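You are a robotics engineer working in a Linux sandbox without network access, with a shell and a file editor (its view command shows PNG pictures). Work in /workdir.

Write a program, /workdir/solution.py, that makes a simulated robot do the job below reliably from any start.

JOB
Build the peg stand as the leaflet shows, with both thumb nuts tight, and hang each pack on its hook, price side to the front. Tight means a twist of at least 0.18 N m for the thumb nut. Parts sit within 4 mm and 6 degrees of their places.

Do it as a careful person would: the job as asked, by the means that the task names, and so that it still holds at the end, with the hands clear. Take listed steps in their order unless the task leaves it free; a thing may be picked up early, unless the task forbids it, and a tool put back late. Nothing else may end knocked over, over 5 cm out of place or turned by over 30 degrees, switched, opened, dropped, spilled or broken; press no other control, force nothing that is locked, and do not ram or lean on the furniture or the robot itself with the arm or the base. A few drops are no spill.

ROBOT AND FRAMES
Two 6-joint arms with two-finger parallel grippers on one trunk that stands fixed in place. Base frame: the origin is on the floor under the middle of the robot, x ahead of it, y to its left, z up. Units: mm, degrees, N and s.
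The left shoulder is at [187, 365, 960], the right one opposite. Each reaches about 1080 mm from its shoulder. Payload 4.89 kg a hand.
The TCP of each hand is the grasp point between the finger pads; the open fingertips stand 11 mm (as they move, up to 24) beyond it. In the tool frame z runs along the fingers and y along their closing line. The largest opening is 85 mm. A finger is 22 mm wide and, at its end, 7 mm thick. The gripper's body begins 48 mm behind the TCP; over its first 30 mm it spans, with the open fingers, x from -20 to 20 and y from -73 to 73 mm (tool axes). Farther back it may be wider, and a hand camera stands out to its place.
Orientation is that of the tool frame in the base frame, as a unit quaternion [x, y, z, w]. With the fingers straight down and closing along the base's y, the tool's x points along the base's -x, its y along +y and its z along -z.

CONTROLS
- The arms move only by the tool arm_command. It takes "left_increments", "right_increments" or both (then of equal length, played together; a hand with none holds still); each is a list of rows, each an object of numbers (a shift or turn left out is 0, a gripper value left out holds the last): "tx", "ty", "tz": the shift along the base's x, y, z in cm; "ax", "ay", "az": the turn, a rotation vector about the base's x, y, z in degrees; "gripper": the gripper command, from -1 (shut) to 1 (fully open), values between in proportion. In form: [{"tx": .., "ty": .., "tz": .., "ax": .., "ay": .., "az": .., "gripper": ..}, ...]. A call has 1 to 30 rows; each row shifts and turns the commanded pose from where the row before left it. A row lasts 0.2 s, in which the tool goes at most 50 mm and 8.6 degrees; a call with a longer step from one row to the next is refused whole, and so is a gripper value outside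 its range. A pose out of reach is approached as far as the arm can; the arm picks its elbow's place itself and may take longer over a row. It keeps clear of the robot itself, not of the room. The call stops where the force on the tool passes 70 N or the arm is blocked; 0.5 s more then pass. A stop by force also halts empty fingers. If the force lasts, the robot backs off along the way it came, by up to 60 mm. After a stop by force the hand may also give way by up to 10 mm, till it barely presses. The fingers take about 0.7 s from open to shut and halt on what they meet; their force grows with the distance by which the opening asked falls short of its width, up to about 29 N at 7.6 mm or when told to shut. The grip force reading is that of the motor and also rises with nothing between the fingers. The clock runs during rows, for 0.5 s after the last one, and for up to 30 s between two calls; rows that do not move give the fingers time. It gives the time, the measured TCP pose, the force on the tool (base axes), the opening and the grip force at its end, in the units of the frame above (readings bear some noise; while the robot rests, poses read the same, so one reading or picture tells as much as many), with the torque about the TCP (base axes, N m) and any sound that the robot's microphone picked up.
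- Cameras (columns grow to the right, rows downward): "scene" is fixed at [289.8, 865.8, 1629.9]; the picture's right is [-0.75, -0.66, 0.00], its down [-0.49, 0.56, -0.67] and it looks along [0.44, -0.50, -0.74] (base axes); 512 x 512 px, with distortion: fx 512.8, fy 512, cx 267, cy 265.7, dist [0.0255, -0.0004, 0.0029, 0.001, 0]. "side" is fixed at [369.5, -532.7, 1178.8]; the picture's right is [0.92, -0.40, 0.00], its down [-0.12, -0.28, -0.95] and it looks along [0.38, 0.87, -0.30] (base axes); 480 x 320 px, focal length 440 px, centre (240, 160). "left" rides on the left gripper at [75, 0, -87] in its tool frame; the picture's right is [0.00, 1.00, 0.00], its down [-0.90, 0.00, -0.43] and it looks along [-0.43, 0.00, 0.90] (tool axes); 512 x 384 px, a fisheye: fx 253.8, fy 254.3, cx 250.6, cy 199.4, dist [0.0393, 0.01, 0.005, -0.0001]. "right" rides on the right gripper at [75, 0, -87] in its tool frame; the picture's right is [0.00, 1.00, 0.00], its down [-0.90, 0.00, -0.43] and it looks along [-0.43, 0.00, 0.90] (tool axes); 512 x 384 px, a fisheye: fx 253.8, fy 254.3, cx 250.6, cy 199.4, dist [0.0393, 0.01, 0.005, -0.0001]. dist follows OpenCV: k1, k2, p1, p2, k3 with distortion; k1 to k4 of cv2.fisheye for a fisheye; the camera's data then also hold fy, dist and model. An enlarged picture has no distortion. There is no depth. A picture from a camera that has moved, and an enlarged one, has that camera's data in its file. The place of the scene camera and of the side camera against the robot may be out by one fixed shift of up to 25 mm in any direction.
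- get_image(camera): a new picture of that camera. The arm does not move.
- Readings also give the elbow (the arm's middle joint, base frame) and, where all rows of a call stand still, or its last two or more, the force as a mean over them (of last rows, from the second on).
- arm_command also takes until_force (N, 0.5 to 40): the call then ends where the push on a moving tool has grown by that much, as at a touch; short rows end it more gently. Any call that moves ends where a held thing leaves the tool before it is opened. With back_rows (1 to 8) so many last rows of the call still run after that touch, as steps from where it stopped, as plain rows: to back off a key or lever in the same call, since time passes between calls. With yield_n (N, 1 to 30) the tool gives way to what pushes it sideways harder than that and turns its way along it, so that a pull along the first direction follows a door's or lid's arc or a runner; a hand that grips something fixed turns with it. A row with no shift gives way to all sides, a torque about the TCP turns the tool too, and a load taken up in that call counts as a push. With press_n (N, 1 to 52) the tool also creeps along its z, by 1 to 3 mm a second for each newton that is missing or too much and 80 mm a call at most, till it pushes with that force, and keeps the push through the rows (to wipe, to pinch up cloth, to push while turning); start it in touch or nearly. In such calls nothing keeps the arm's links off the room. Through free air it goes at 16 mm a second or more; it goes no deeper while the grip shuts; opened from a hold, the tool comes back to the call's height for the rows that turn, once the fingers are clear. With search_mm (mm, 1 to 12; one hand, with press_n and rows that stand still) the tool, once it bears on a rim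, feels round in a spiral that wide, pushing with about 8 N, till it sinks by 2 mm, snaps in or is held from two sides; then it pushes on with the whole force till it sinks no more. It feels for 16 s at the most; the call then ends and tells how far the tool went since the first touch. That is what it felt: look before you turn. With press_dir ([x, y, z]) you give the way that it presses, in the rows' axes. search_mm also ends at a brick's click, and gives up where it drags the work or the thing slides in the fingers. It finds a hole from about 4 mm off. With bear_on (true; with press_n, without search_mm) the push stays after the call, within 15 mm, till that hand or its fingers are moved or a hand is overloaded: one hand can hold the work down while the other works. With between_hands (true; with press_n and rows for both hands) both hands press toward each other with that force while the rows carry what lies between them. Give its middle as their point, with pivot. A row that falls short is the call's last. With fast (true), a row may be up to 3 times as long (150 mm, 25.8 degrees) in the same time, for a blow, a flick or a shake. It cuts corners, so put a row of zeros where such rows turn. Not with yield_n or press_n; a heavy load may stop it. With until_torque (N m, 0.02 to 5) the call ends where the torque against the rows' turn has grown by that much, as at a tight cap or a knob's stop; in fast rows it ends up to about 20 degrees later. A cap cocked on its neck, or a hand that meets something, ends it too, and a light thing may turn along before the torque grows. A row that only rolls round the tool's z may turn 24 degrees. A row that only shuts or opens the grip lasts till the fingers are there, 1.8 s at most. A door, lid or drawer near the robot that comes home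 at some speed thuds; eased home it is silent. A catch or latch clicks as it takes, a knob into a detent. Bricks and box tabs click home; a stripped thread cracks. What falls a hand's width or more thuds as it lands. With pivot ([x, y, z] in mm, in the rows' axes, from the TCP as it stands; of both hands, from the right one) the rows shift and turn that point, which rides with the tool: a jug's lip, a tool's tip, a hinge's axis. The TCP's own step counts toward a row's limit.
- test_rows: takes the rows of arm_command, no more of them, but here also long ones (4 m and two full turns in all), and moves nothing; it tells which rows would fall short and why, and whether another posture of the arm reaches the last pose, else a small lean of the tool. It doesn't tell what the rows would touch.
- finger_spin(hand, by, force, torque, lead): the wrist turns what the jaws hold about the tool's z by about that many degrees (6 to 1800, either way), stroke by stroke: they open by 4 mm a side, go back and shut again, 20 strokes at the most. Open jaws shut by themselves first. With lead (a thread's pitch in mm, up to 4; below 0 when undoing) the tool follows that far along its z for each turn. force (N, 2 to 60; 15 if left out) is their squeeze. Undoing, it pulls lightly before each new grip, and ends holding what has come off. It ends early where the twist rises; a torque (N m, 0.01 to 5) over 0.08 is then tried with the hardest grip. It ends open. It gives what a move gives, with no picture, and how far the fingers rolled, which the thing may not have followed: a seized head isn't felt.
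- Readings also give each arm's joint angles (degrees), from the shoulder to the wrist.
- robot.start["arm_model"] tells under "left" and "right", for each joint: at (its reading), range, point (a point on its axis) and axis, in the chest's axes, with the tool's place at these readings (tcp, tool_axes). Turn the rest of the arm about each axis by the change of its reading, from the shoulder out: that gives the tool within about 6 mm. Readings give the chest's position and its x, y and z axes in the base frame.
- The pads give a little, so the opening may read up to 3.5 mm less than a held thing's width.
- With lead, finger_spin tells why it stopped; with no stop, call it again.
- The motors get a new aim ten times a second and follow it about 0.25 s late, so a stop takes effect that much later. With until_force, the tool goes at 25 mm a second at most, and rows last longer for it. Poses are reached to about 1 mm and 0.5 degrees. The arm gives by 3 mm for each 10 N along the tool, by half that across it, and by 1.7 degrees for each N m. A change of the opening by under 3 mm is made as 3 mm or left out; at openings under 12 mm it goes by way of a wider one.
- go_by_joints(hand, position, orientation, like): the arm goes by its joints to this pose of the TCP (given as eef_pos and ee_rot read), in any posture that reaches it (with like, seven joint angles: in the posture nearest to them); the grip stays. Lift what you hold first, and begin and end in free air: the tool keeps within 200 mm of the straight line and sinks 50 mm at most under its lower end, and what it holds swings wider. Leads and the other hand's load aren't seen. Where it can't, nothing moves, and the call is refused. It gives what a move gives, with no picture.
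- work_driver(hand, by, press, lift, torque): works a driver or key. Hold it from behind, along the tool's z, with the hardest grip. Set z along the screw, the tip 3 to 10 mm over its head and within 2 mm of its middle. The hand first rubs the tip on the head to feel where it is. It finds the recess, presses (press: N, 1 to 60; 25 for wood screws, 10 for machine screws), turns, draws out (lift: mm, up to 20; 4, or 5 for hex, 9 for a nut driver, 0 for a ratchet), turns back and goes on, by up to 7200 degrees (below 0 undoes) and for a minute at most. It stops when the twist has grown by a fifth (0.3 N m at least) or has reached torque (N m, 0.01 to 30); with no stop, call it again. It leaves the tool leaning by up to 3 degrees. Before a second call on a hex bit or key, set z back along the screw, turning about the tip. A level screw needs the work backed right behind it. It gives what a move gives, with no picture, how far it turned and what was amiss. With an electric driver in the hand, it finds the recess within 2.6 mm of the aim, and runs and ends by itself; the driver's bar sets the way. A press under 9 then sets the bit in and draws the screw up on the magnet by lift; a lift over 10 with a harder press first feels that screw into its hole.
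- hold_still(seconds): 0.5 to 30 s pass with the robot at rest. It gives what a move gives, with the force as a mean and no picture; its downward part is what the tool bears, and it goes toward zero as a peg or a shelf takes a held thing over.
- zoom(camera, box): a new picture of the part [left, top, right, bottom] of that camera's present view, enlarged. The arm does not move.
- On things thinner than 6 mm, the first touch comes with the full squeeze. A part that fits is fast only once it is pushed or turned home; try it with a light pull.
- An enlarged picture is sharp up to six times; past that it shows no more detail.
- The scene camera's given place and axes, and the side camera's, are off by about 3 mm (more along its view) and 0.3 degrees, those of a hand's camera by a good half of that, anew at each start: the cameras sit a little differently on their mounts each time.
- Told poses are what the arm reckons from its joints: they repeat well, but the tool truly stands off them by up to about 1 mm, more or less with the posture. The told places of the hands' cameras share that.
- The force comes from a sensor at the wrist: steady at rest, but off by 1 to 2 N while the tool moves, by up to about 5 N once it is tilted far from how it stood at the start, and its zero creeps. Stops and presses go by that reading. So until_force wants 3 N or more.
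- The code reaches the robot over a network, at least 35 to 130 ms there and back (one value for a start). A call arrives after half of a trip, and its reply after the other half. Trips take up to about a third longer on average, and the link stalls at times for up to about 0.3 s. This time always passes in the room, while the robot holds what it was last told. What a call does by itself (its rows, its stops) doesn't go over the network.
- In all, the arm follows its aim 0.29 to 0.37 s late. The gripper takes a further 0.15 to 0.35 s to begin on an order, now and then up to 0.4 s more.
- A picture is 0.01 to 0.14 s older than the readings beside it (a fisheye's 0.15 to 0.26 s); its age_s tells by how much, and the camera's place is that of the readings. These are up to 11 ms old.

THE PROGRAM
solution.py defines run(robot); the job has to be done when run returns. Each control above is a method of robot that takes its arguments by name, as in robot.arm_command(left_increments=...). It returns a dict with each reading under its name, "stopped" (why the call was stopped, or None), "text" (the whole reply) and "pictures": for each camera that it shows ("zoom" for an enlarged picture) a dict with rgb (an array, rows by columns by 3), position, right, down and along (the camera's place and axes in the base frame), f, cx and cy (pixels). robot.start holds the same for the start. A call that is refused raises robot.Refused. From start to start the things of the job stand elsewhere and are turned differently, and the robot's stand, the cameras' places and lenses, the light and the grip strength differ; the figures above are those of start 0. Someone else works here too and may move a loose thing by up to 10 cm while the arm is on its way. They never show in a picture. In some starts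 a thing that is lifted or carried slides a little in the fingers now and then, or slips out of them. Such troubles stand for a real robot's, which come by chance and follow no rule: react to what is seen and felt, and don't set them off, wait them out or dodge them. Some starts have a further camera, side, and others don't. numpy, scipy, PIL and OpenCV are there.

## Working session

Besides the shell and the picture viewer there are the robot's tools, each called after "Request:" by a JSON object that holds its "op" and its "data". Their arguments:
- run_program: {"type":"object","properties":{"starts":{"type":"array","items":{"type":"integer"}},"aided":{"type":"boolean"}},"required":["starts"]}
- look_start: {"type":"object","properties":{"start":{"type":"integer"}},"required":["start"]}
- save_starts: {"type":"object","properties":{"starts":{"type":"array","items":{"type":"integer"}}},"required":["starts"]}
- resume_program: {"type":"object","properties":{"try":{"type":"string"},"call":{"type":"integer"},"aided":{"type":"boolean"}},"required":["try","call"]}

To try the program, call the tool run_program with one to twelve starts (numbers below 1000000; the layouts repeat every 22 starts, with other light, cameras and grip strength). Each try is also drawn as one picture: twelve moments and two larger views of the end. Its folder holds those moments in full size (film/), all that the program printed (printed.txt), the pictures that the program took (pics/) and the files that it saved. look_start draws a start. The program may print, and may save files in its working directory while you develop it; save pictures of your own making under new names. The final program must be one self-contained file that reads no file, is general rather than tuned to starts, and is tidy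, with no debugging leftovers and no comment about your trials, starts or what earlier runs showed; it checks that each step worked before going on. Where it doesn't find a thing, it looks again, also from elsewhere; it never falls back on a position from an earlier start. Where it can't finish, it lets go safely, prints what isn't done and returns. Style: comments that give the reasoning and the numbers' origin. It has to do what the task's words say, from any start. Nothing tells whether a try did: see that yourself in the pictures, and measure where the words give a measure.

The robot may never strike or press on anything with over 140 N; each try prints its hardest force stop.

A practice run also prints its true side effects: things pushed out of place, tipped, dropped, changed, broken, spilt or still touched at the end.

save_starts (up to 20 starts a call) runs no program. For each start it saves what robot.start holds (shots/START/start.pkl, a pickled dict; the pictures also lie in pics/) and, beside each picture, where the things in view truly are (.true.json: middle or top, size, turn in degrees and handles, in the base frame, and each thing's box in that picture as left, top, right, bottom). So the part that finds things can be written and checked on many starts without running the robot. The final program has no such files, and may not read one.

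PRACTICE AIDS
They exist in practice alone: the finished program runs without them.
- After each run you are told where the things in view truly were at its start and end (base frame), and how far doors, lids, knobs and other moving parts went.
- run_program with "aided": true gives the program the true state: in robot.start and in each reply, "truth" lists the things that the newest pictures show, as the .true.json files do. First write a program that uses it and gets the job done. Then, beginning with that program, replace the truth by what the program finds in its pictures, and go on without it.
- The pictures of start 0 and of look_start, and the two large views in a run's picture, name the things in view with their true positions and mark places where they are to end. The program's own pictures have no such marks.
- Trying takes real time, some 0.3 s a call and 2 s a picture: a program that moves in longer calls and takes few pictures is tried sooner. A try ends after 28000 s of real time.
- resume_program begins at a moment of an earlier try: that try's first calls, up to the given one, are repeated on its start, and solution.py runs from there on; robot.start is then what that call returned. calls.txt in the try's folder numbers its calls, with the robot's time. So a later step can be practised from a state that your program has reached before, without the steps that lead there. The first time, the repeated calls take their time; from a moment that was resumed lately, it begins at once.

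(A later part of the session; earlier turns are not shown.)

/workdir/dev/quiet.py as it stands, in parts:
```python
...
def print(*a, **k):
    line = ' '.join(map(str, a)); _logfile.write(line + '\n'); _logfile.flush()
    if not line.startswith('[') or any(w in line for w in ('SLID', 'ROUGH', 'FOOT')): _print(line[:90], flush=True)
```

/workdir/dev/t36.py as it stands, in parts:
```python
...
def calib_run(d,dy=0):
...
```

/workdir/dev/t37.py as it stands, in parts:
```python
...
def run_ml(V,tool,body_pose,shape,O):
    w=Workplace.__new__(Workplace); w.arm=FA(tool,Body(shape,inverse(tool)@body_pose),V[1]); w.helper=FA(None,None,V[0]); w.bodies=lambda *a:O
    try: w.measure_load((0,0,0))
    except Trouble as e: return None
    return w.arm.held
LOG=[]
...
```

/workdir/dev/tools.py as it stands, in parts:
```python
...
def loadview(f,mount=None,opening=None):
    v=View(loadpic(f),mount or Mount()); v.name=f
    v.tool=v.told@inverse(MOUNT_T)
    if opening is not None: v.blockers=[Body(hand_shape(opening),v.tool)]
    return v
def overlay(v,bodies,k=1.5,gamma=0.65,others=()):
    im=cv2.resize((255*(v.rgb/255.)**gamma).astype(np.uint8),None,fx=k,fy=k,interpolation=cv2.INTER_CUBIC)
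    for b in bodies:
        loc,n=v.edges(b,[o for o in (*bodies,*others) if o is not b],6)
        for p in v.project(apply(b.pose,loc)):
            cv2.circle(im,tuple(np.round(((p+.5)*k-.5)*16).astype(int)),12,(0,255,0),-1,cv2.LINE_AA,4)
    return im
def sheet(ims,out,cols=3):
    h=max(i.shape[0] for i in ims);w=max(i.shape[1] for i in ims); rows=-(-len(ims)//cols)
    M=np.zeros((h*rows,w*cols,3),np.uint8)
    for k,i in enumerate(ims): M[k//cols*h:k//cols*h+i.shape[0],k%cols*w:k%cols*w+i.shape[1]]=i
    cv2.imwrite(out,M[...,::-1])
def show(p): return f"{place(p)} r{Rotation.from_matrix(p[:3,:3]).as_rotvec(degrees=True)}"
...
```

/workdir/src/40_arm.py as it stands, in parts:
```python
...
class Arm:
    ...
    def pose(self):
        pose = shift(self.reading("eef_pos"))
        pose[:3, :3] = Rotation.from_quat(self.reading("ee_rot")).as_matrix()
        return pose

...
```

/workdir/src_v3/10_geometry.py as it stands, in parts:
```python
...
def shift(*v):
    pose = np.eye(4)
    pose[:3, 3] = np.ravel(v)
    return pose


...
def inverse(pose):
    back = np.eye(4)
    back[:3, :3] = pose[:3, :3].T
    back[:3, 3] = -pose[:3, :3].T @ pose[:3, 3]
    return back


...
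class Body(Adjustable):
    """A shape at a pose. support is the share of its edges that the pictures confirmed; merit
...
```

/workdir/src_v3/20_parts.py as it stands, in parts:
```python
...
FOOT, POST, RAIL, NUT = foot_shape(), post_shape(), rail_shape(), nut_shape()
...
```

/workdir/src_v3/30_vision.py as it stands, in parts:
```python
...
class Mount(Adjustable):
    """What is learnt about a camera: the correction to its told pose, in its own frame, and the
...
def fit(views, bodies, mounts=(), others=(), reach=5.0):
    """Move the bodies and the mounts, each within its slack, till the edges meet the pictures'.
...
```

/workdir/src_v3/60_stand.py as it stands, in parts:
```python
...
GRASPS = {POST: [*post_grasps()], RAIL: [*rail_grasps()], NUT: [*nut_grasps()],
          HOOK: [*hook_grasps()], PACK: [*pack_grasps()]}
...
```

View /tmp/m1.png

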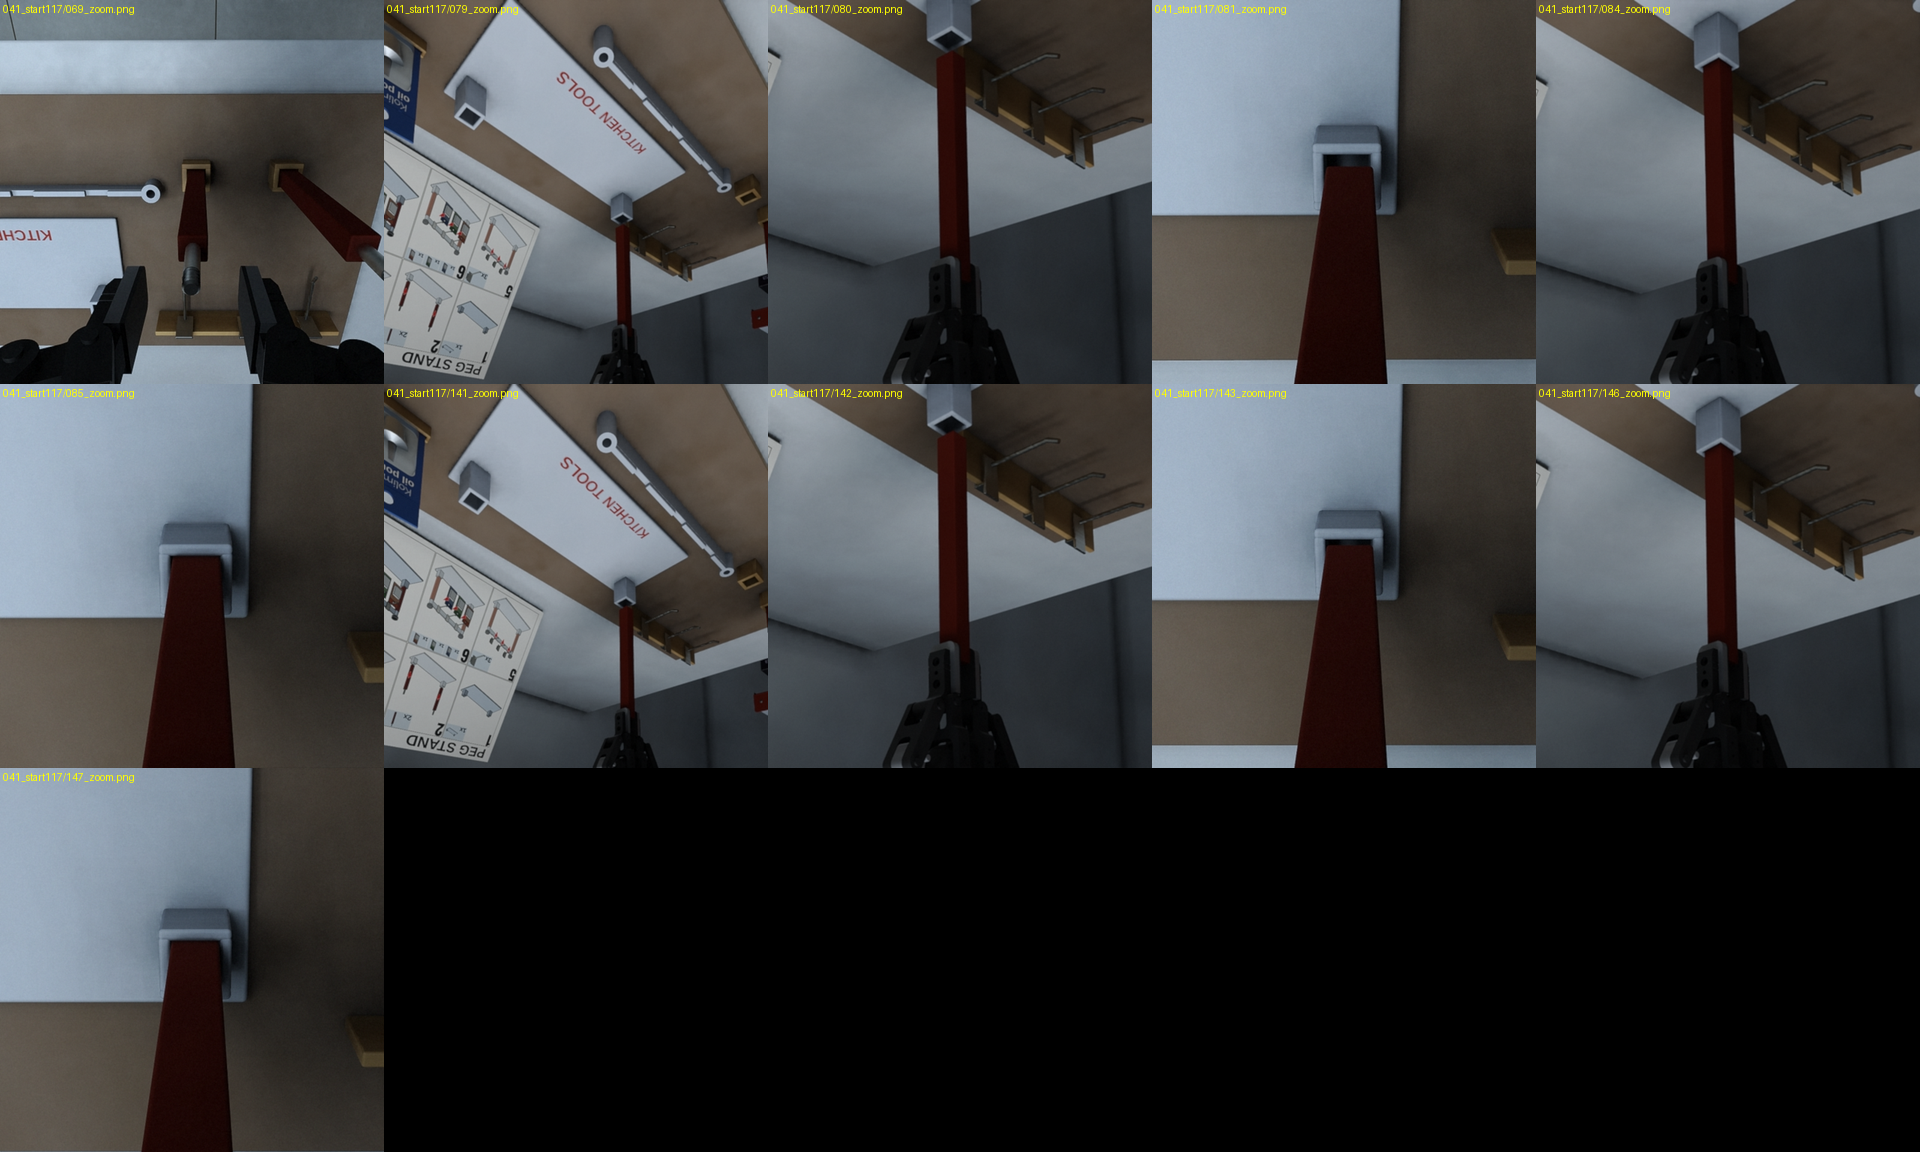

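```bash
cd /workdir && cat > dev/t39.py <<'E'
__name__='x'
exec(open('/workdir/dev/t36.py').read()); exec(open('/workdir/dev/t37.py').read())
d='/workdir/runs/041_start117'
m,foot,fs=calib_run(d); print(show(foot.pose),foot.support,show(m.pose))
stand=[Body(FOOT,foot.pose)]; O=stand+[Body(POST,shift(710,700,749))]
ims=[]; CASES=[]
for h,a,b in (('079','080','081'),('079','084','085'),('141','142','143'),('141','146','147'),('234','235','236'),('234','238','239')):
    mh=Mount(); own=loadview(f'{d}/pics/{b}_zoom.png',m,16); hand=own.blockers[0]
    hv=loadview(f'{d}/pics/{h}_zoom.png',mh,85); hv.blockers.append(hand)
    for r in (8,4): fit([hv],stand,[mh],[],r)
    v=loadview(f'{d}/pics/{a}_zoom.png',mh,85); v.blockers.append(hand)
    tool=own.tool; pose=tool@inverse(GRASPS[POST][0].pose)
    r=run_ml([v,own],tool,pose,POST,O)
    print(a,show(tool),LOG[-1][1:6], r and show(r.pose))
    pads=tool@shift(0,0,15); row=[]
    for dz in np.arange(0,28,2.5):
        p=shift(0,0,-dz)@pose; B=Body(POST,p,(0.7,0.15,0.7,0.2,1,0.3),inverse(p)@pads)
        for reach in (8,4): fit([v,own],[B],others=O,reach=reach)
        row.append(f"{pose[2,3]-B.pose[2,3]:.0f}:{B.support:.2f}")
    print('    ',' '.join(row))
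    if r: ims+=[overlay(v,[r],k=.75,others=O),overlay(own,[r],k=.75,others=O)]
sheet(ims,'/tmp/m1.png',4)
E
OMP_NUM_THREADS=1 python3 dev/t39.py
```

```text
[860.12 369.06 748.16] r[-0.02  0.02 -0.08] 0.6766271633721431 [ 3.21 -0.31  0.65] r[-0.06 -0.19  0.19]
080 [860.02 499.34 989.09] r[ -0.02 179.85   0.23] ('', array([ 0.5 , -0.02,  0.13]), np.float64(0.6312077444017403), array([0.51, 2.53, 0.13]), np.float64(0.6281115281273871)) [859.6  499.7  820.67] r[ 0.12 -0.02 -0.11]
     -0:0.63 3:0.61 5:0.60 8:0.60 10:0.60 13:0.64 16:0.65 17:0.65 17:0.63 23:0.59 25:0.59 27:0.58
084 [859.82 499.63 969.69] r[ -0.03 179.85  -0.09] ('', array([0.42, 0.04, 0.22]), np.float64(0.6037315852716809), array([ 0.32, 11.18,  0.32]), np.float64(0.6085136916672879)) [859.24 498.99 801.21] r[-0.2   0.08 -0.07]
     0:0.60 3:0.60 5:0.60 8:0.59 11:0.60 12:0.60 15:0.58 17:0.58 20:0.58 23:0.57 25:0.58 27:0.57
142 [860.27 499.56 989.01] r[ -0.07 179.69  -0.1 ] ('', array([0.17, 0.03, 0.78]), np.float64(0.5849961632967012), array([0.17, 2.6 , 0.8 ]), np.float64(0.5933541022964213)) [858.95 499.83 820.54] r[ 0.07  0.46 -0.12]
     0:0.58 3:0.59 5:0.59 8:0.59 10:0.59 13:0.59 15:0.60 18:0.64 20:0.63 21:0.61 25:0.60 28:0.59
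146 [860.66 499.43 969.06] r[ -0.09 179.5   -0.15] ('', array([0.41, 0.07, 0.84]), np.float64(0.6203405406436048), array([ 0.59, 11.12,  0.82]), np.float64(0.6269582281219008)) [859.48 498.82 800.55] r[-0.19  0.34 -0.04]
     0:0.62 3:0.61 5:0.61 8:0.59 11:0.62 12:0.61 15:0.61 17:0.61 20:0.61 23:0.60 25:0.61 27:0.60
235 [862.11 498.36 987.93] r[  -0.57 -179.94    0.28] ('', array([1.63, 0.08, 0.12]), np.float64(0.6127749833285039), array([1.58, 0.52, 0.06]), np.float64(0.6036721335147645)) [860.01 497.94 819.41] r[-0.16  0.17 -0.48]
     0:0.61 1:0.59 1:0.60 7:0.54 10:0.54 13:0.55 15:0.54 17:0.54 20:0.53 22:0.53 25:0.51 28:0.53
238 [862.03 498.43 968.04] r[   0.23 -179.95    0.27] ('', array([0.99, 0.37, 0.06]), np.float64(0.6283546722696246), array([ 1.17,  0.37, -0.04]), np.float64(0.6263152347008059)) [860.73 498.47 799.22] r[-0.03  0.11 -0.03]
     0:0.63 1:0.63 5:0.57 8:0.56 10:0.57 13:0.58 15:0.58 17:0.58 20:0.58 23:0.59 25:0.59 27:0.59
```

View /tmp/m1.png

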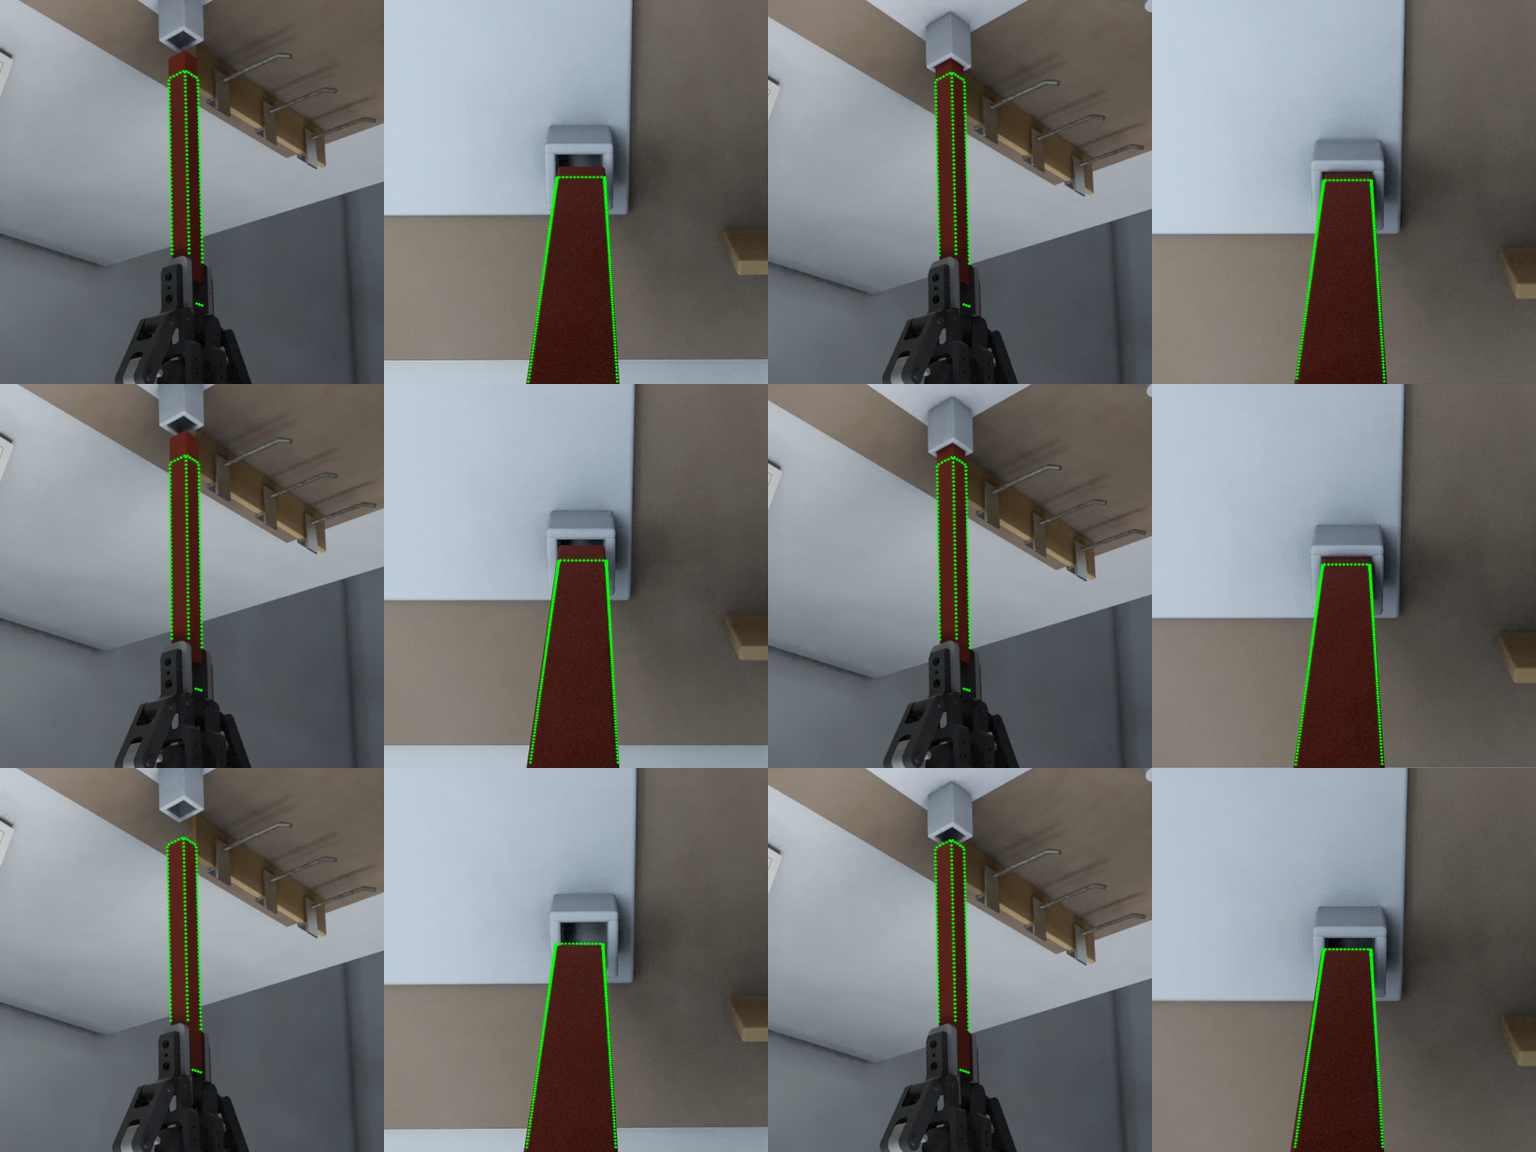

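```bash
cd /workdir; ls; cmp solution.py final_v3.py && echo same; diff -r src src_v3 && echo srcsame; wc -l src/*
```

```text
dev
final_v1.py
final_v2.py
final_v3.py
mont.py
pics
runs
shots
solution.py
src
src_bak_2020
src_v1
src_v2
src_v3
start0
v
same
srcsame
   288 src/10_geometry.py
   118 src/20_parts.py
   264 src/30_vision.py
   373 src/40_arm.py
   278 src/50_finding.py
   207 src/60_stand.py
   351 src/70_survey.py
   373 src/80_job.py
  2252 total
```

```bash
cd /workdir; cat src/80_job*
```

```text
# ----------------------------------------------------------------------------------------------
# The job.
# ----------------------------------------------------------------------------------------------

BACK = shift(0, 0, -60)     # from a grasp back along the tool into free air
# N m: the twist that is tried on a nut, about as much as the fingers hold, and the twist that it
# then has to withstand, a tenth more than is asked.
FIRM, TIGHT = 0.3, 0.2
PATIENCE = 6                # setbacks after which a seat is given up
# A picture that shows nothing of what is expected can upset the arithmetic too.
SETBACKS = (Trouble, ArithmeticError, LookupError, ValueError, cv2.error)


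class Job(Workplace):

    # -- planning

    def way_out(self, seat, grasp, part, tool):
        """The tool's poses that draw a part, both given by their poses, into free air."""
        for hook in [other.part for other in self.seats if other.kind is HOOKS and other.part]:
            x, y, z = apply(inverse(hook.pose), place(part))
            if seat.kind.shape is PACK and PRONG_TIP[0] < x < 0 and np.hypot(y, z - PRONG_Z) < 10:
                return [shift(hook.at(*point) - place(part)) @ tool for point in
                        [(max(x, PRONG_BEND[0]), 0, PRONG_Z), *THREADING[2::-1]]]
        # Only an upright part can stand in something; any other just has to clear the holders.
        # A rough grasp is mostly made under the rail, with little room overhead.
        lift = 8 if grasp.rough else max(20, (seat.entry + 8) * (abs(part[2, 2]) > 0.95))
        low = apply(part, seat.kind.shape.skin)[:, 2].min() + lift - self.foot.pose[2, 3]
        lifted = raised(tool, lift)
        return [lifted, lifted @ shift(0, 0, -max(0, 55 - low) / max(0.5, -tool[2, 2]))]

    def free_spots(self, body, poses):
        """Stops on the free strip of board before the foot, for the body in each resting pose."""
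        for rest, yaw in itertools.product(poses, range(0, 360, 45)):
            for aside in (-40, 50, -130, 130, -220):
                pose = self.foot.pose @ shift(-163, aside, 0) @ turn(Z, yaw) @ rest
                skin = apply(pose, body.shape.skin)
                if all(other.gap(skin, 9) > 4 for other in self.bodies(body)):
                    yield Stop([raised(pose, 70), pose], self.set_down)
                    break

    def plan(self, seat, body):
        """The grasp and the stop for the first leg of the body's easiest way into the seat, in as
        few legs as may be. The body is given that one of its like poses that goes with them."""
        arm, shape, start = self.arm, body.shape, Stop([body.pose])
        goal = Stop(seat.way_in(), self.hang if shape is PACK
                    else functools.partial(self.lower_into, seat), final=True)
        holders = Body(HOLDERS, self.foot.pose)
        obstacles = [Body(TABLE, self.foot.pose), self.board(), *self.bodies(body)]

        @functools.cache
        def spins(stop, grasp):
            """The part's like turns with which the tool doesn't point up, each after a cost that
            grows with the wrist's twist, the cheapest first."""
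            tools = {spin: stop.way[-1] @ turn(Z, spin) @ grasp.pose
                     for spin in range(0, 360, max(seat.kind.symmetry, 30))}
            return sorted((np.linalg.norm(rotation_between(DOWN, tool)) / 4, spin)
                          for spin, tool in tools.items() if tool[2, 2] < 0.05)

        @functools.cache
        def spin_at(stop, grasp):
            """The first of those with which the hand gets in and out, or None."""
            hand = hand_shape(grasp.opening).skin
            for _, spin in spins(stop, grasp):
                *way, tool = [pose @ turn(Z, spin) @ grasp.pose for pose in stop.way]
                if (all(other.gap(apply(tool, hand), 2) > 0.5 for other in obstacles)
                        and holders.gap(apply(tool @ BACK, hand), 2) > -8):
                    out = way[::-1] or self.way_out(seat, grasp, body.pose, tool)
                    # 18 degrees at the elbow leave 4 mm of reach for later corrections.
                    gaps = arm.room_at([tool @ BACK, tool, *out], obstacles, grasp.opening, 18)
                    if gaps.min() > 0.5:
                        return spin
            return None

        def leg(*ends, choice=GRASPS[shape]):
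            """The cost of the easiest grasp that serves at both stops, and that grasp."""
            costs = {grasp: grasp.cost + 150 * seat.failed[grasp]
                     + sum(spins(end, grasp)[0][0] for end in ends)
                     for grasp in choice if all(spins(end, grasp) for end in ends)}
            return next(((costs[grasp], grasp) for grasp in sorted(costs, key=costs.get)
                         if all(spin_at(end, grasp) is not None for end in ends)), (np.inf, None))

        def options():
            """Ever longer ways: the stops that the first leg may lead to, each with the cost from
            there on, and the grasps to choose from."""
            to_go = {goal: 0}
            yield to_go, GRASPS[shape]
            stopovers = [Stop([pose @ twin for pose in goal.way], goal.bring)
                         for twin in WRONG_WAY_ROUND.get(shape, ())]
            stopovers += self.free_spots(body, LAID_DOWN[shape])
            for _ in range(2 * any(spin_at(start, grasp) is not None for grasp in GRASPS[shape])):
                costs = {stop: min((leg(stop, nearer)[0] + cost for nearer, cost in to_go.items()),
                                   default=np.inf) for stop in stopovers}
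                to_go = {stop: cost for stop, cost in costs.items() if np.isfinite(cost)}
                yield to_go, GRASPS[shape]
            # A part that leans on something or lies behind the stand is just moved, as it is, to
            # where it can lie free. Each setback brings other pinches.
            yield (dict.fromkeys(self.free_spots(body, [resting(shape, body.pose[2, :3])]), 0),
                   [*rough_grasps(body, 11 * seat.setbacks)])

        for to_go, choice in options():
            legs = {stop: leg(start, stop, choice=choice) for stop in to_go}
            stop = min(legs, key=lambda stop: legs[stop][0] + to_go[stop], default=None)
            if stop and (grasp := legs[stop][1]):
                log('plan', 'stopover' * (stop is not goal), choice.index(grasp), legs[stop][0], to_go[stop], stop.way[-1], 'ROUGH' * (choice is not GRASPS[shape]))  #dev
                spin, errand = spin_at(start, grasp), stop.turned(spin_at(stop, grasp))
                body.pose = body.pose @ turn(Z, spin)
                return grasp, errand
        seat.waits += 1
        raise Trouble(f"the hand cannot take the {seat.kind.name} as it lies")

    # -- handling

    def take(self, seat, body, views):
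        arm, name = self.arm, seat.kind.name
        grasp, errand = self.plan(seat, body)
        seat.failed[grasp] += 1     # till it has lifted the part, or the part proves to be gone
        self.travel(body.pose @ grasp.pose @ BACK, grasp.opening)
        # The last look comes right before the grasp, in case the part was moved meanwhile.
        view, others = arm.look(body.middle, body.shape.radius + 10), self.bodies(body)
        refined = seat.kind.body(body.pose, 1)
        for reach in (8, 4):
            fit([*views, view], [refined], others=others, reach=reach)
        still_there = fit([view], [Body(body.shape, refined.pose)], others=others)
        log('hover', still_there, err(refined))  #dev
        snap('hover', [view], [refined], others)  #dev
        if still_there < 0.3:
            seat.failed[grasp] -= 1
            self.loose[seat.kind].remove(body)
            raise Trouble(f"the {name} is no longer where it was")
        body.pose, arm.grasp, tool = refined.pose, grasp, refined.pose @ grasp.pose
        arm.move(tool @ BACK @ shift(0, 0, 15))
        if arm.feel(tool, force=5):
            raise Trouble(f"the fingers met something on their way to the {name}")
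        arm.grip(0)
        log('gripped', arm.opening, tool)  #dev
        if not arm.gripping:
            raise Trouble(f"the fingers did not close on the {name}")
        load = Body(body.shape, inverse(arm.pose) @ body.pose)
        way = self.way_out(seat, grasp, body.pose, arm.aim)
        if arm.feel(*way, force=15):
            raise Trouble(f"the {name} is caught")
        seat.failed[grasp] -= 1
        self.loose[seat.kind].remove(body)
        arm.load, seat.errand, seat.origin = load, errand, body.pose

    def holding_at(self, pose):
        """The tool's pose that brings its load to this one."""
        return pose @ inverse(self.arm.load.pose)

    def lower_into(self, seat, way):
        """Lower the load into the seat. Where it stands on a rim, try again a little aside."""
        arm, home = self.arm, way[-1]
        self.travel(self.holding_at(way[0]))
        self.call_helper()
        views = self.measure_load(seat.mouth)
        if seat.kind is NUTS:
            home = self.follow_stud(seat.base[0].part, views) @ home
        # 10 mm to spare either way: a slide along a plain part is hard to see.
        arm.move(self.holding_at(raised(home, seat.entry + 10)), step=15)
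        self.measure_load(seat.mouth)

        def peck(miss):
            """Press the load down this far aside; tell how far it stays above its place."""
            target = shift(*miss, 0) @ home
            arm.move(self.holding_at(raised(target, seat.entry + 10)), step=10)
            if not arm.feel(self.holding_at(raised(target, -10)), force=5, step=2.5):
                raise Trouble(f"the {seat.name} meets nothing where it should sit")
            log('peck', np.array(miss, float), arm.held.pose[2, 3] - home[2, 3], arm.reading('wrist_force'))  #dev
            return arm.held.pose[2, 3] - home[2, 3]

        short = {}
        for miss in [(0, 0)] + [(radius * np.cos(angle), radius * np.sin(angle))
                                for radius in (1, 2, 3.5) for angle in np.arange(6) * np.pi / 3]:
            short[miss] = peck(miss)
            if short[miss] < seat.play:
                return
        # It may have slid in the fingers unseen. If it goes in deep enough to stay there, it is
        # let go, and the look at it afterwards decides.
        rim = max(seat.entry, *short.values())
        if rim - peck(min(short, key=short.get)) < min(18, seat.entry - 1.5):
            raise Trouble(f"the {seat.name} does not go home")

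    def hang(self, way):
        """Thread the held pack onto a prong."""
        arm, hole = self.arm, (0, 0, -30)
        self.travel(self.holding_at(shift(0.8 * (place(way[0]) - place(way[1]))) @ way[0]))
        self.call_helper()
        self.measure_load(hole)
        for _ in range(3):
            arm.move(self.holding_at(way[0]), step=10)
            self.measure_load(hole)
            arm.move(self.holding_at(way[0]), step=10)
            if not arm.feel(*map(self.holding_at, way[1:-1]), force=4, step=2.5):
                self.measure_load(hole)
                arm.move(self.holding_at(way[-1]), step=2)
                return
        raise Trouble("the pack does not go onto the prong")

    def set_down(self, way):
        self.travel(self.holding_at(way[0]))
        self.arm.feel(self.holding_at(raised(way[-1], -12)), force=4)

    def let_go(self, seat):
        """Open and draw back. The part counts as loose till it is seen to sit in its seat."""
        arm, body = self.arm, self.arm.held
        arm.grip(arm.grasp.opening)
        arm.load = arm.grasp = seat.errand = None
        body.merit = 1.0
        self.put_first(seat.kind, body)
        arm.move(arm.aim @ BACK, step=12)
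        self.park(self.helper)

    def tighten(self, seat):
        """Run the nut down in strokes over the whole range of the wrist, then twist it tight."""
        arm, grasp = self.arm, Grasp(GRASPS[NUT][0].pose, 30, 38)
        down = raised(seat.where(), -NUT_TRAVEL)
        tool, lowest = shift(place(seat.part.pose)) @ grasp.pose, (down @ grasp.pose)[2, 3]
        self.travel(raised(tool, 30), grasp.opening)
        arm.grasp = grasp
        if arm.feel(tool, force=5):
            raise Trouble("the fingers met something on their way to the thumb nut")
        for _ in range(10):     # the thread takes six or seven
            arm.roll(165 - arm.joints[-1])
            arm.grip(0)
            if not arm.gripping:
                raise Trouble("the fingers did not close on the thumb nut")
            sink = min(PITCH * 330 / 360, arm.aim[2, 3] - lowest)
            runs_free = arm.roll(-330, sink, until_torque=0.1)
            log('stroke', arm.opening, arm.joints[-1], place(arm.pose), arm.reading('wrist_force'), arm.reading('grasp_force'))  #dev
            arm.grip(grasp.opening)
            if not runs_free:
                break
        arm.twist(FIRM)
        log('twisted', arm.joints[-1], arm.opening)  #dev
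        if not arm.twist(TIGHT):
            raise Trouble(f"the {seat.name} does not get tight")
        arm.move(arm.aim @ BACK, step=20)
        arm.grasp = None
        for other in self.seats:        # the twist swings the rail and the other post a little
            other.stale = other.part is not None
        self.review(seat.base[0])
        seat.part.pose = down
        if not self.check(seat) or seat.part.pose[2, 3] > down[2, 3] + 3:
            raise Trouble(f"the {seat.name} is not down on the rail")

    # -- one seat after the other

    def review(self, seat):
        """Measure a part anew. If it has left its seat it is to be fetched again, unless that
        cannot be since something rests on it."""
        laden = any(other.part for other in self.seats if seat in other.base)
        if not self.check(seat) and not laden:
            self.put_first(seat.kind, seat.part)
            seat.part, seat.done = None, False
            raise Trouble(f"the {seat.name} does not sit right")

    def fill(self, seat):
        if self.upset and not seat.errand:
            self.resurvey(seat)
        for other in (*seat.base, seat):
            if other.stale and not seat.errand:
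                self.review(other)
        for _ in range(4):      # legs of the part's way
            if seat.part:
                break
            if not seat.errand:
                body, views = self.locate(seat)
                if seat.holds(body):
                    seat.part = self.loose[seat.kind].pop(0)
                    break
                self.take(seat, body, views)
            errand = seat.errand
            errand.bring(errand.way)
            self.let_go(seat)
            if errand.final:
                seat.part = self.loose[seat.kind].pop(0)
                self.review(seat)
        if not seat.part:
            raise Trouble(f"the {seat.kind.name} does not come to lie so that it can be put in")
        if seat.kind is NUTS:
            self.tighten(seat)
        seat.done = True

    def recover(self, seat):
        """Bring the hand into free air. A part that it still holds well is given a second try;
        otherwise it is put back, to begin afresh."""
        arm = self.arm
        arm.send([{}] * 3)
        arm.resync()
        log('recover', arm.pose, arm.opening, bool(seat.errand), fallen(seat))  #dev
        if seat.errand and not arm.gripping:
            arm.load = seat.errand = None
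        if arm.grasp and not seat.errand:
            arm.grip(arm.grasp.opening)
        if arm.grasp and not self.free(arm.aim):
            arm.withdraw(self.way_out(seat, arm.grasp, arm.held.pose, arm.aim) if seat.errand
                         else [arm.aim @ BACK], self.obstacles(arm))
        arm.grasp = arm.grasp if seat.errand else None
        self.park(self.helper)
        if seat.errand and (arm.askew or seat.setbacks % 2 == 0):
            seat.failed[arm.grasp] += 1
            self.set_down([raised(seat.origin, 70), seat.origin])
            self.let_go(seat)

    def set_back(self, seat, trouble):
        """Note a setback and recover from it; whatever was touched may have moved."""
        print(f"{seat.name}: {trouble}")
        trace(trouble)  #dev
        seat.setbacks += 1
        self.strays.add(seat.kind)
        self.upset = True
        for other in self.seats:
            other.stale = other.part is not None
        for _ in range(3):
            try:
                return self.recover(seat)
            except SETBACKS as further:
                print(f"{seat.name}: {further}")
                trace(further)  #dev
        raise Trouble("the hand does not get free")

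    def next_seat(self):
        """The first seat that is still to be filled; at last, the packs that may have been
        knocked off since they were hung. The order of the packs is free, so one that the hand
        cannot get at waits till the others are out of the way."""
        seats = [seat for seat in self.seats if seat.setbacks < PATIENCE and seat.ready]
        empty = sorted((seat for seat in seats if not seat.done),
                       key=lambda seat: seat.waits * (seat.kind.shape is PACK and not seat.errand))
        doubtful = [seat for seat in seats if seat.stale and seat.kind.shape is PACK]
        return next(iter(empty + doubtful), None)

    def build(self):
        while seat := self.next_seat():
            try:
                self.fill(seat)
            except SETBACKS as trouble:
                self.set_back(seat, trouble)
            checkpoint(self)  #dev

    def finish(self):
        """Lower what the hand still holds till it rests on something, and take the hands away."""
        arm = self.arm
        arm.resync()
        for seat in self.seats:
            if seat.errand:
                arm.feel(raised(arm.aim, self.foot.pose[2, 3] - arm.aim[2, 3]), force=4)
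                self.let_go(seat)
        self.park(self.helper)
        self.park(arm)


def attempt(step):
    """Do a step; tell if it came to its end."""
    try:
        step()
    except SETBACKS as trouble:
        print(trouble)
        trace(trouble)  #dev
        return False
    return True


def run(robot):
    job = Job(robot)
    if any(attempt(job.prepare) for _ in range(3)):
        checkpoint(job)  #dev
        attempt(job.build)
    attempt(job.finish)
    left = [seat.name for seat in job.seats if not seat.done] if job.seats else ["the whole job"]
    print("Not done: " + ", ".join(left) if left else "The stand is built and the packs are hung.")
```

```bash
cd /workdir; nproc; cat src/60_stand.py
```

```text
2


# ----------------------------------------------------------------------------------------------
# How the parts are held, and where they go.
# ----------------------------------------------------------------------------------------------

class Grasp:
    """The tool's pose in a part's frame, the part's width there, and how far to open for it. In
    a rough grasp the part may turn as the fingers close."""

    def __init__(self, pose, width, opening, cost=0.0, rough=False):
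        self.pose, self.width, self.opening = pose, width, opening
        self.cost, self.rough = cost, rough


def grasps(point, approach, closing, width, opening, leans=(0,), cost=0.0):
    """Grasps with the camera on either side, leaning about the closing line by each of leans.
    The fingers point at the point, and their leading corner ends level with it."""
    return [Grasp(shift(point) @ turn(closing, lean) @ frame((0, 0, 0), approach, side * closing)
                  @ shift(0, 0, -fingertip(width) - 11 * np.tan(np.radians(abs(lean)))),
                  width, opening, cost + 2 * abs(lean)) for lean in leans for side in (1, -1)]


# In all grasps the fingertips stay 3 mm or more over what lies under them. Each part has one for
# the way it comes. The others are for a part that has fallen: leaning ones reach under the stand,
# narrow and shallow ones go between other things, and one at 45 degrees to two of a part's sides
# turns it from the one to the other.
ASLANT = (0, -20, 20, -35, 35)


def post_grasps():
    yield from grasps(Z * (SHOULDER - 31), -Z, Y, 16, 40)
    for z in (95, 65, 125):     # near its centre of mass
        yield from grasps((-4, 0, z), -X, Y, 16, 34, (-45, -25, 0, 25), 60 + abs(z - 95))
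        yield from grasps((0, 0, z), -X, Y, 16, 23, (-25, 0, 25), 140 + abs(z - 95))


def rail_grasps():
    for y in (0, -30, 30):
        for up in (1, -1):
            yield from grasps((0, y, 12.5 - 7.5 * up), -up * Z, X, 6, 26, cost=3 * abs(y))
            yield from grasps((0, y, 12.5 - 3.5 * up), -up * Z, X, 6, 16, cost=3 * abs(y) + 40)
    for y in (-18, 18):         # beside the middle notch
        yield from grasps((-6, y, 12.5), -X, Z, 25, 42, cost=60)
        yield from grasps((-2, y, 12.5), -X, Z, 25, 33, cost=120)


def nut_grasps():
    for opening, cost in ((50, 0), (38, 40)):
        for up in (1, -1):
            yield from grasps(Z * (9 - 5 * up), -up * Z, Y, 30, opening, (0, 20), cost)
            yield from grasps((-4.3, 0, 9 + 1.8 * up), (-1, 0, -up), Y, 30, opening, cost=cost + 90)
        yield from grasps((-8, 0, 10), -X, Y, 30, opening, (0, -20, 20), cost + 120)


def hook_grasps():
    """By the tab, across both plates, across their width or across the front one's height."""
    yield from grasps((TAB_X, 0, 4.1), -Z, X, 2, 17)
    yield from grasps((0, 0, -13), -Z, X, 11, 24, ASLANT + (-10, 10), 40)
    yield from grasps((-2, 0, -13), -Z, Y, 20, 34, ASLANT, 100)
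    yield from grasps((-2, 0, 2), Z, Y, 20, 34, ASLANT, 100)
    for side in (1, -1):
        yield from grasps((0, 0.8 * side, -6.3), (0, -side, -1), X, 11, 24, cost=90)
        yield from grasps((0, 7.8 * side, -5.3), (0, -side, 1), X, 11, 24, cost=130)
        yield from grasps((0, -6 * side, -1.5), -side * Y, X, 11, 24, ASLANT[:3], 100)
        yield from grasps((-2, -6 * side, -7.8), -side * Y, Z, 37, 50, ASLANT, 120)
        yield from grasps((2.5, 0, -8 - 6 * side), X, Y, 20, 34, (30 * side, 45 * side), 60)
        yield from grasps((2.5, 8 * side, -7.8), X, Z, 37, 50, (30 * side, 45 * side), 120)


def pack_grasps():
    """A card is pinched at a top corner, which leaves its hole free, or taken by its blister,
    which cannot buckle."""
    for side in (1, -1):
        yield from grasps((0, 19.5 * side, -2), -Z, X, 2, 14, (0, -10 * side, -20 * side),
                          5 - 5 * side)
        yield from grasps((0, 10 * side, 2), (0, -side, -1), X, 2, 16, cost=100)
        yield from grasps((0, 12 * side, -15), -side * Y, X, 2, 16, ASLANT, 140)
        yield from grasps((2.5 * side, 0, -58), -side * X, Y, 40, 52, range(-40, 41, 10), 60)
        yield from grasps((2.5 * side, 0, -58), -side * X, Z, 46, 58, range(-40, 41, 10), 90)


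GRASPS = {POST: [*post_grasps()], RAIL: [*rail_grasps()], NUT: [*nut_grasps()],
          HOOK: [*hook_grasps()], PACK: [*pack_grasps()]}
HANDLES = {POST: grid([0], [0], (65, 95, 125)), RAIL: grid([0], (-37, 37), [12]), NUT: [10 * Z],
           HOOK: [(-2, 0, -8), *grid((-25, -45), [0], [PRONG_Z])], PACK: [-58 * Z]}


def rough_grasps(body, first_roll):
    """Pinches at the part's handles from all directions that suit the arm, square or not."""
    skin = np.vstack([solid.skin(3) for solid in body.shape.solids])
    card = (np.abs(skin[:, 0]) < 2) & (body.shape is PACK)
    for point, pitch, azimuth, roll, depth in itertools.product(
            HANDLES[body.shape], (-10, 5, 20, 35, 44, 52), range(-60, 61, 30), range(0, 360, 30),
            (4, -1, -6)):
        tips = (inverse(body.pose) @ shift(body.at(*point)) @ turn(Z, azimuth) @ turn(Y, -pitch)
                @ DOWN @ turn(Z, first_roll + roll) @ shift(0, 0, depth))
        x, y, z = apply(inverse(tips), skin).T
        between, on_pads = (np.abs(x) < 12) & (z < 0), (np.abs(x) < 10) & (z < -3) & ~card
        # The widest place has to lie well on the pads, or they would squeeze the part out.
        if on_pads.any() and np.ptp(y[between]) < min(50, np.ptp(y[on_pads]) + 1):
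            width, middle = np.ptp(y[between]), (y[between].min() + y[between].max()) / 2
            # Behind the stand, an upright hand is at the very end of its reach.
            cost = 3 * width - 5 * depth + 200 * (pitch < 10)
            yield Grasp(tips @ shift(0, middle, -fingertip(width)), width,
                        4 * round(width / 4) + 12, cost, rough=True)


# How a part may be laid down on the board to be taken anew. A rail or a pack that lies on its
# face can only be turned over on the stand: put on the wrong way round, and then taken off again.
LAID_DOWN = {POST: rests(POST, X), RAIL: rests(RAIL, Z, -Z, X), NUT: rests(NUT, Z, X, -Z),
             HOOK: HOOKS.rests[1:-2], PACK: rests(PACK, -X, X)}
WRONG_WAY_ROUND = {RAIL: RAILS.twins, PACK: [turn(Z, 180)]}
# Seen from above in the leaflet, the cards hang 34 mm in front of the rail's middle.
HANGING = np.array([-34, 0, PRONG_Z + 2 - HOLE_RADIUS])
# The way of a card's hole along the prong, in the hook's frame.
THREADING = [PRONG_TIP - 16 * X, PRONG_TIP, PRONG_BEND, np.array([HANGING[0], 0, PRONG_Z]), HANGING]
NUT_TRAVEL = 7.0        # from where a nut rests on the stud's tip down to the rail


class Seat:
    """A place in the finished stand.

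    base: the seats that have to be filled first. where: gives the pose in which a part is let go
    there. entry: how far above that pose it first meets the stand. mouth: the point of the part,
    in its own frame, that does so. play: how far above that pose it may stop and yet be home.
    That reads about 1.5 mm high, and a nut or a hook that misses stands only 4 mm higher.
    """

    def __init__(self, name, kind, base, where, entry=0.0, mouth=(0, 0, 0), play=5.0):
        self.name, self.kind, self.base, self.where = name, kind, base, where
        self.entry, self.mouth, self.play = entry, mouth, play
        self.part, self.done = None, False
        self.stale = False      # whether the part may have moved since it was last measured
        self.errand = None      # the Stop to which the part that is held for this seat goes next
        self.origin = None      # the pose from which it was taken
        self.setbacks = 0
        self.waits = 0          # how often the hand has found no way to its part
        self.failed = collections.Counter()     # how often each grasp has failed

    @property
    def ready(self):
        return all(seat.done for seat in self.base)

    def way_in(self):
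        """The part's poses from free air to its place."""
        if self.kind.shape is PACK:
            return [self.where() @ shift(point - HANGING) for point in THREADING]
        return [raised(self.where(), self.entry + 30), self.where()]

    def holds(self, part):
        """Whether the part is well within the 4 mm and 6 degrees that are allowed here."""
        off = step_between(self.where(), part.pose)
        if self.kind is NUTS:       # anywhere on the thread
            off[2] -= np.clip(off[2], -NUT_TRAVEL, 0)
        yaw, half = heading((inverse(self.where()) @ part.pose)[:3, 0]), self.kind.symmetry / 2
        return (np.linalg.norm(off[:3]) < 3.2 and angle_between(axis_of(part.pose, 2), Z) < 4.5
                and abs((yaw + half) % (2 * half) - half) < 5.5)


class Stop:
    """Where a part is taken or left: its poses from free air to there, and how to bring it in."""

    def __init__(self, way, bring=None, final=False):
        self.way, self.bring, self.final = way, bring, final

    def turned(self, degrees):
        return Stop([pose @ turn(Z, degrees) for pose in self.way], self.bring, self.final)


def plan_stand(foot, order):
    """The seats in the leaflet's order. Each pose comes from the parts below as last measured."""
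    def level(point, height, along):
        return frame(np.r_[point[:2], foot.at(0, 0, PLATE_TOP + height)[2]], Z, along)

    def stud(post):
        return post.part.at(0, 0, STUD_TOP)

    def post_pose(y):
        return foot.pose @ shift(0, y, PLATE_TOP)

    def rail_pose():
        left, right = map(stud, posts)
        return level((left + right) / 2, SHOULDER, left - right)

    def nut_pose(post):
        return level(stud(post), SHOULDER + RAIL_TOP + NUT_TRAVEL, axis_of(foot.pose, 1))

    def hook_pose(y):
        along = axis_of(rail.part.pose, 1)
        along *= np.sign(along @ axis_of(foot.pose, 1))
        return level(place(rail.part.pose) + y * along, SHOULDER + NOTCH_FLOOR, along)

    def pack_pose(hook):
        return frame(hook.part.at(*HANGING), Z, axis_of(hook.where(), 1))

    sides = {"left": SPAN, "right": -SPAN}
    posts = [Seat(f"{side} post", POSTS, [], functools.partial(post_pose, y),
                  SOCKET_TOP - PLATE_TOP) for side, y in sides.items()]
    rail = Seat("rail", RAILS, posts, rail_pose, STUD_TOP - SHOULDER, (0, 0, NOTCH_FLOOR))
    nuts = [Seat(f"{side} thumb nut", NUTS, [post, rail], functools.partial(nut_pose, post), 4,
                 play=3.3) for side, post in zip(sides, posts)]
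    hooks = [Seat(f"{side} hook", HOOKS, [rail], functools.partial(hook_pose, y), 31,
                  (-20, 0, -10), 3.3) for side, y in zip(("left", "middle", "right"), NOTCHES)]
    packs = [Seat(f"{colour} pack", PACKS[colour], [hook], functools.partial(pack_pose, hook))
             for colour, hook in zip(order, hooks)]
    return posts + [rail] + nuts + hooks + packs
```

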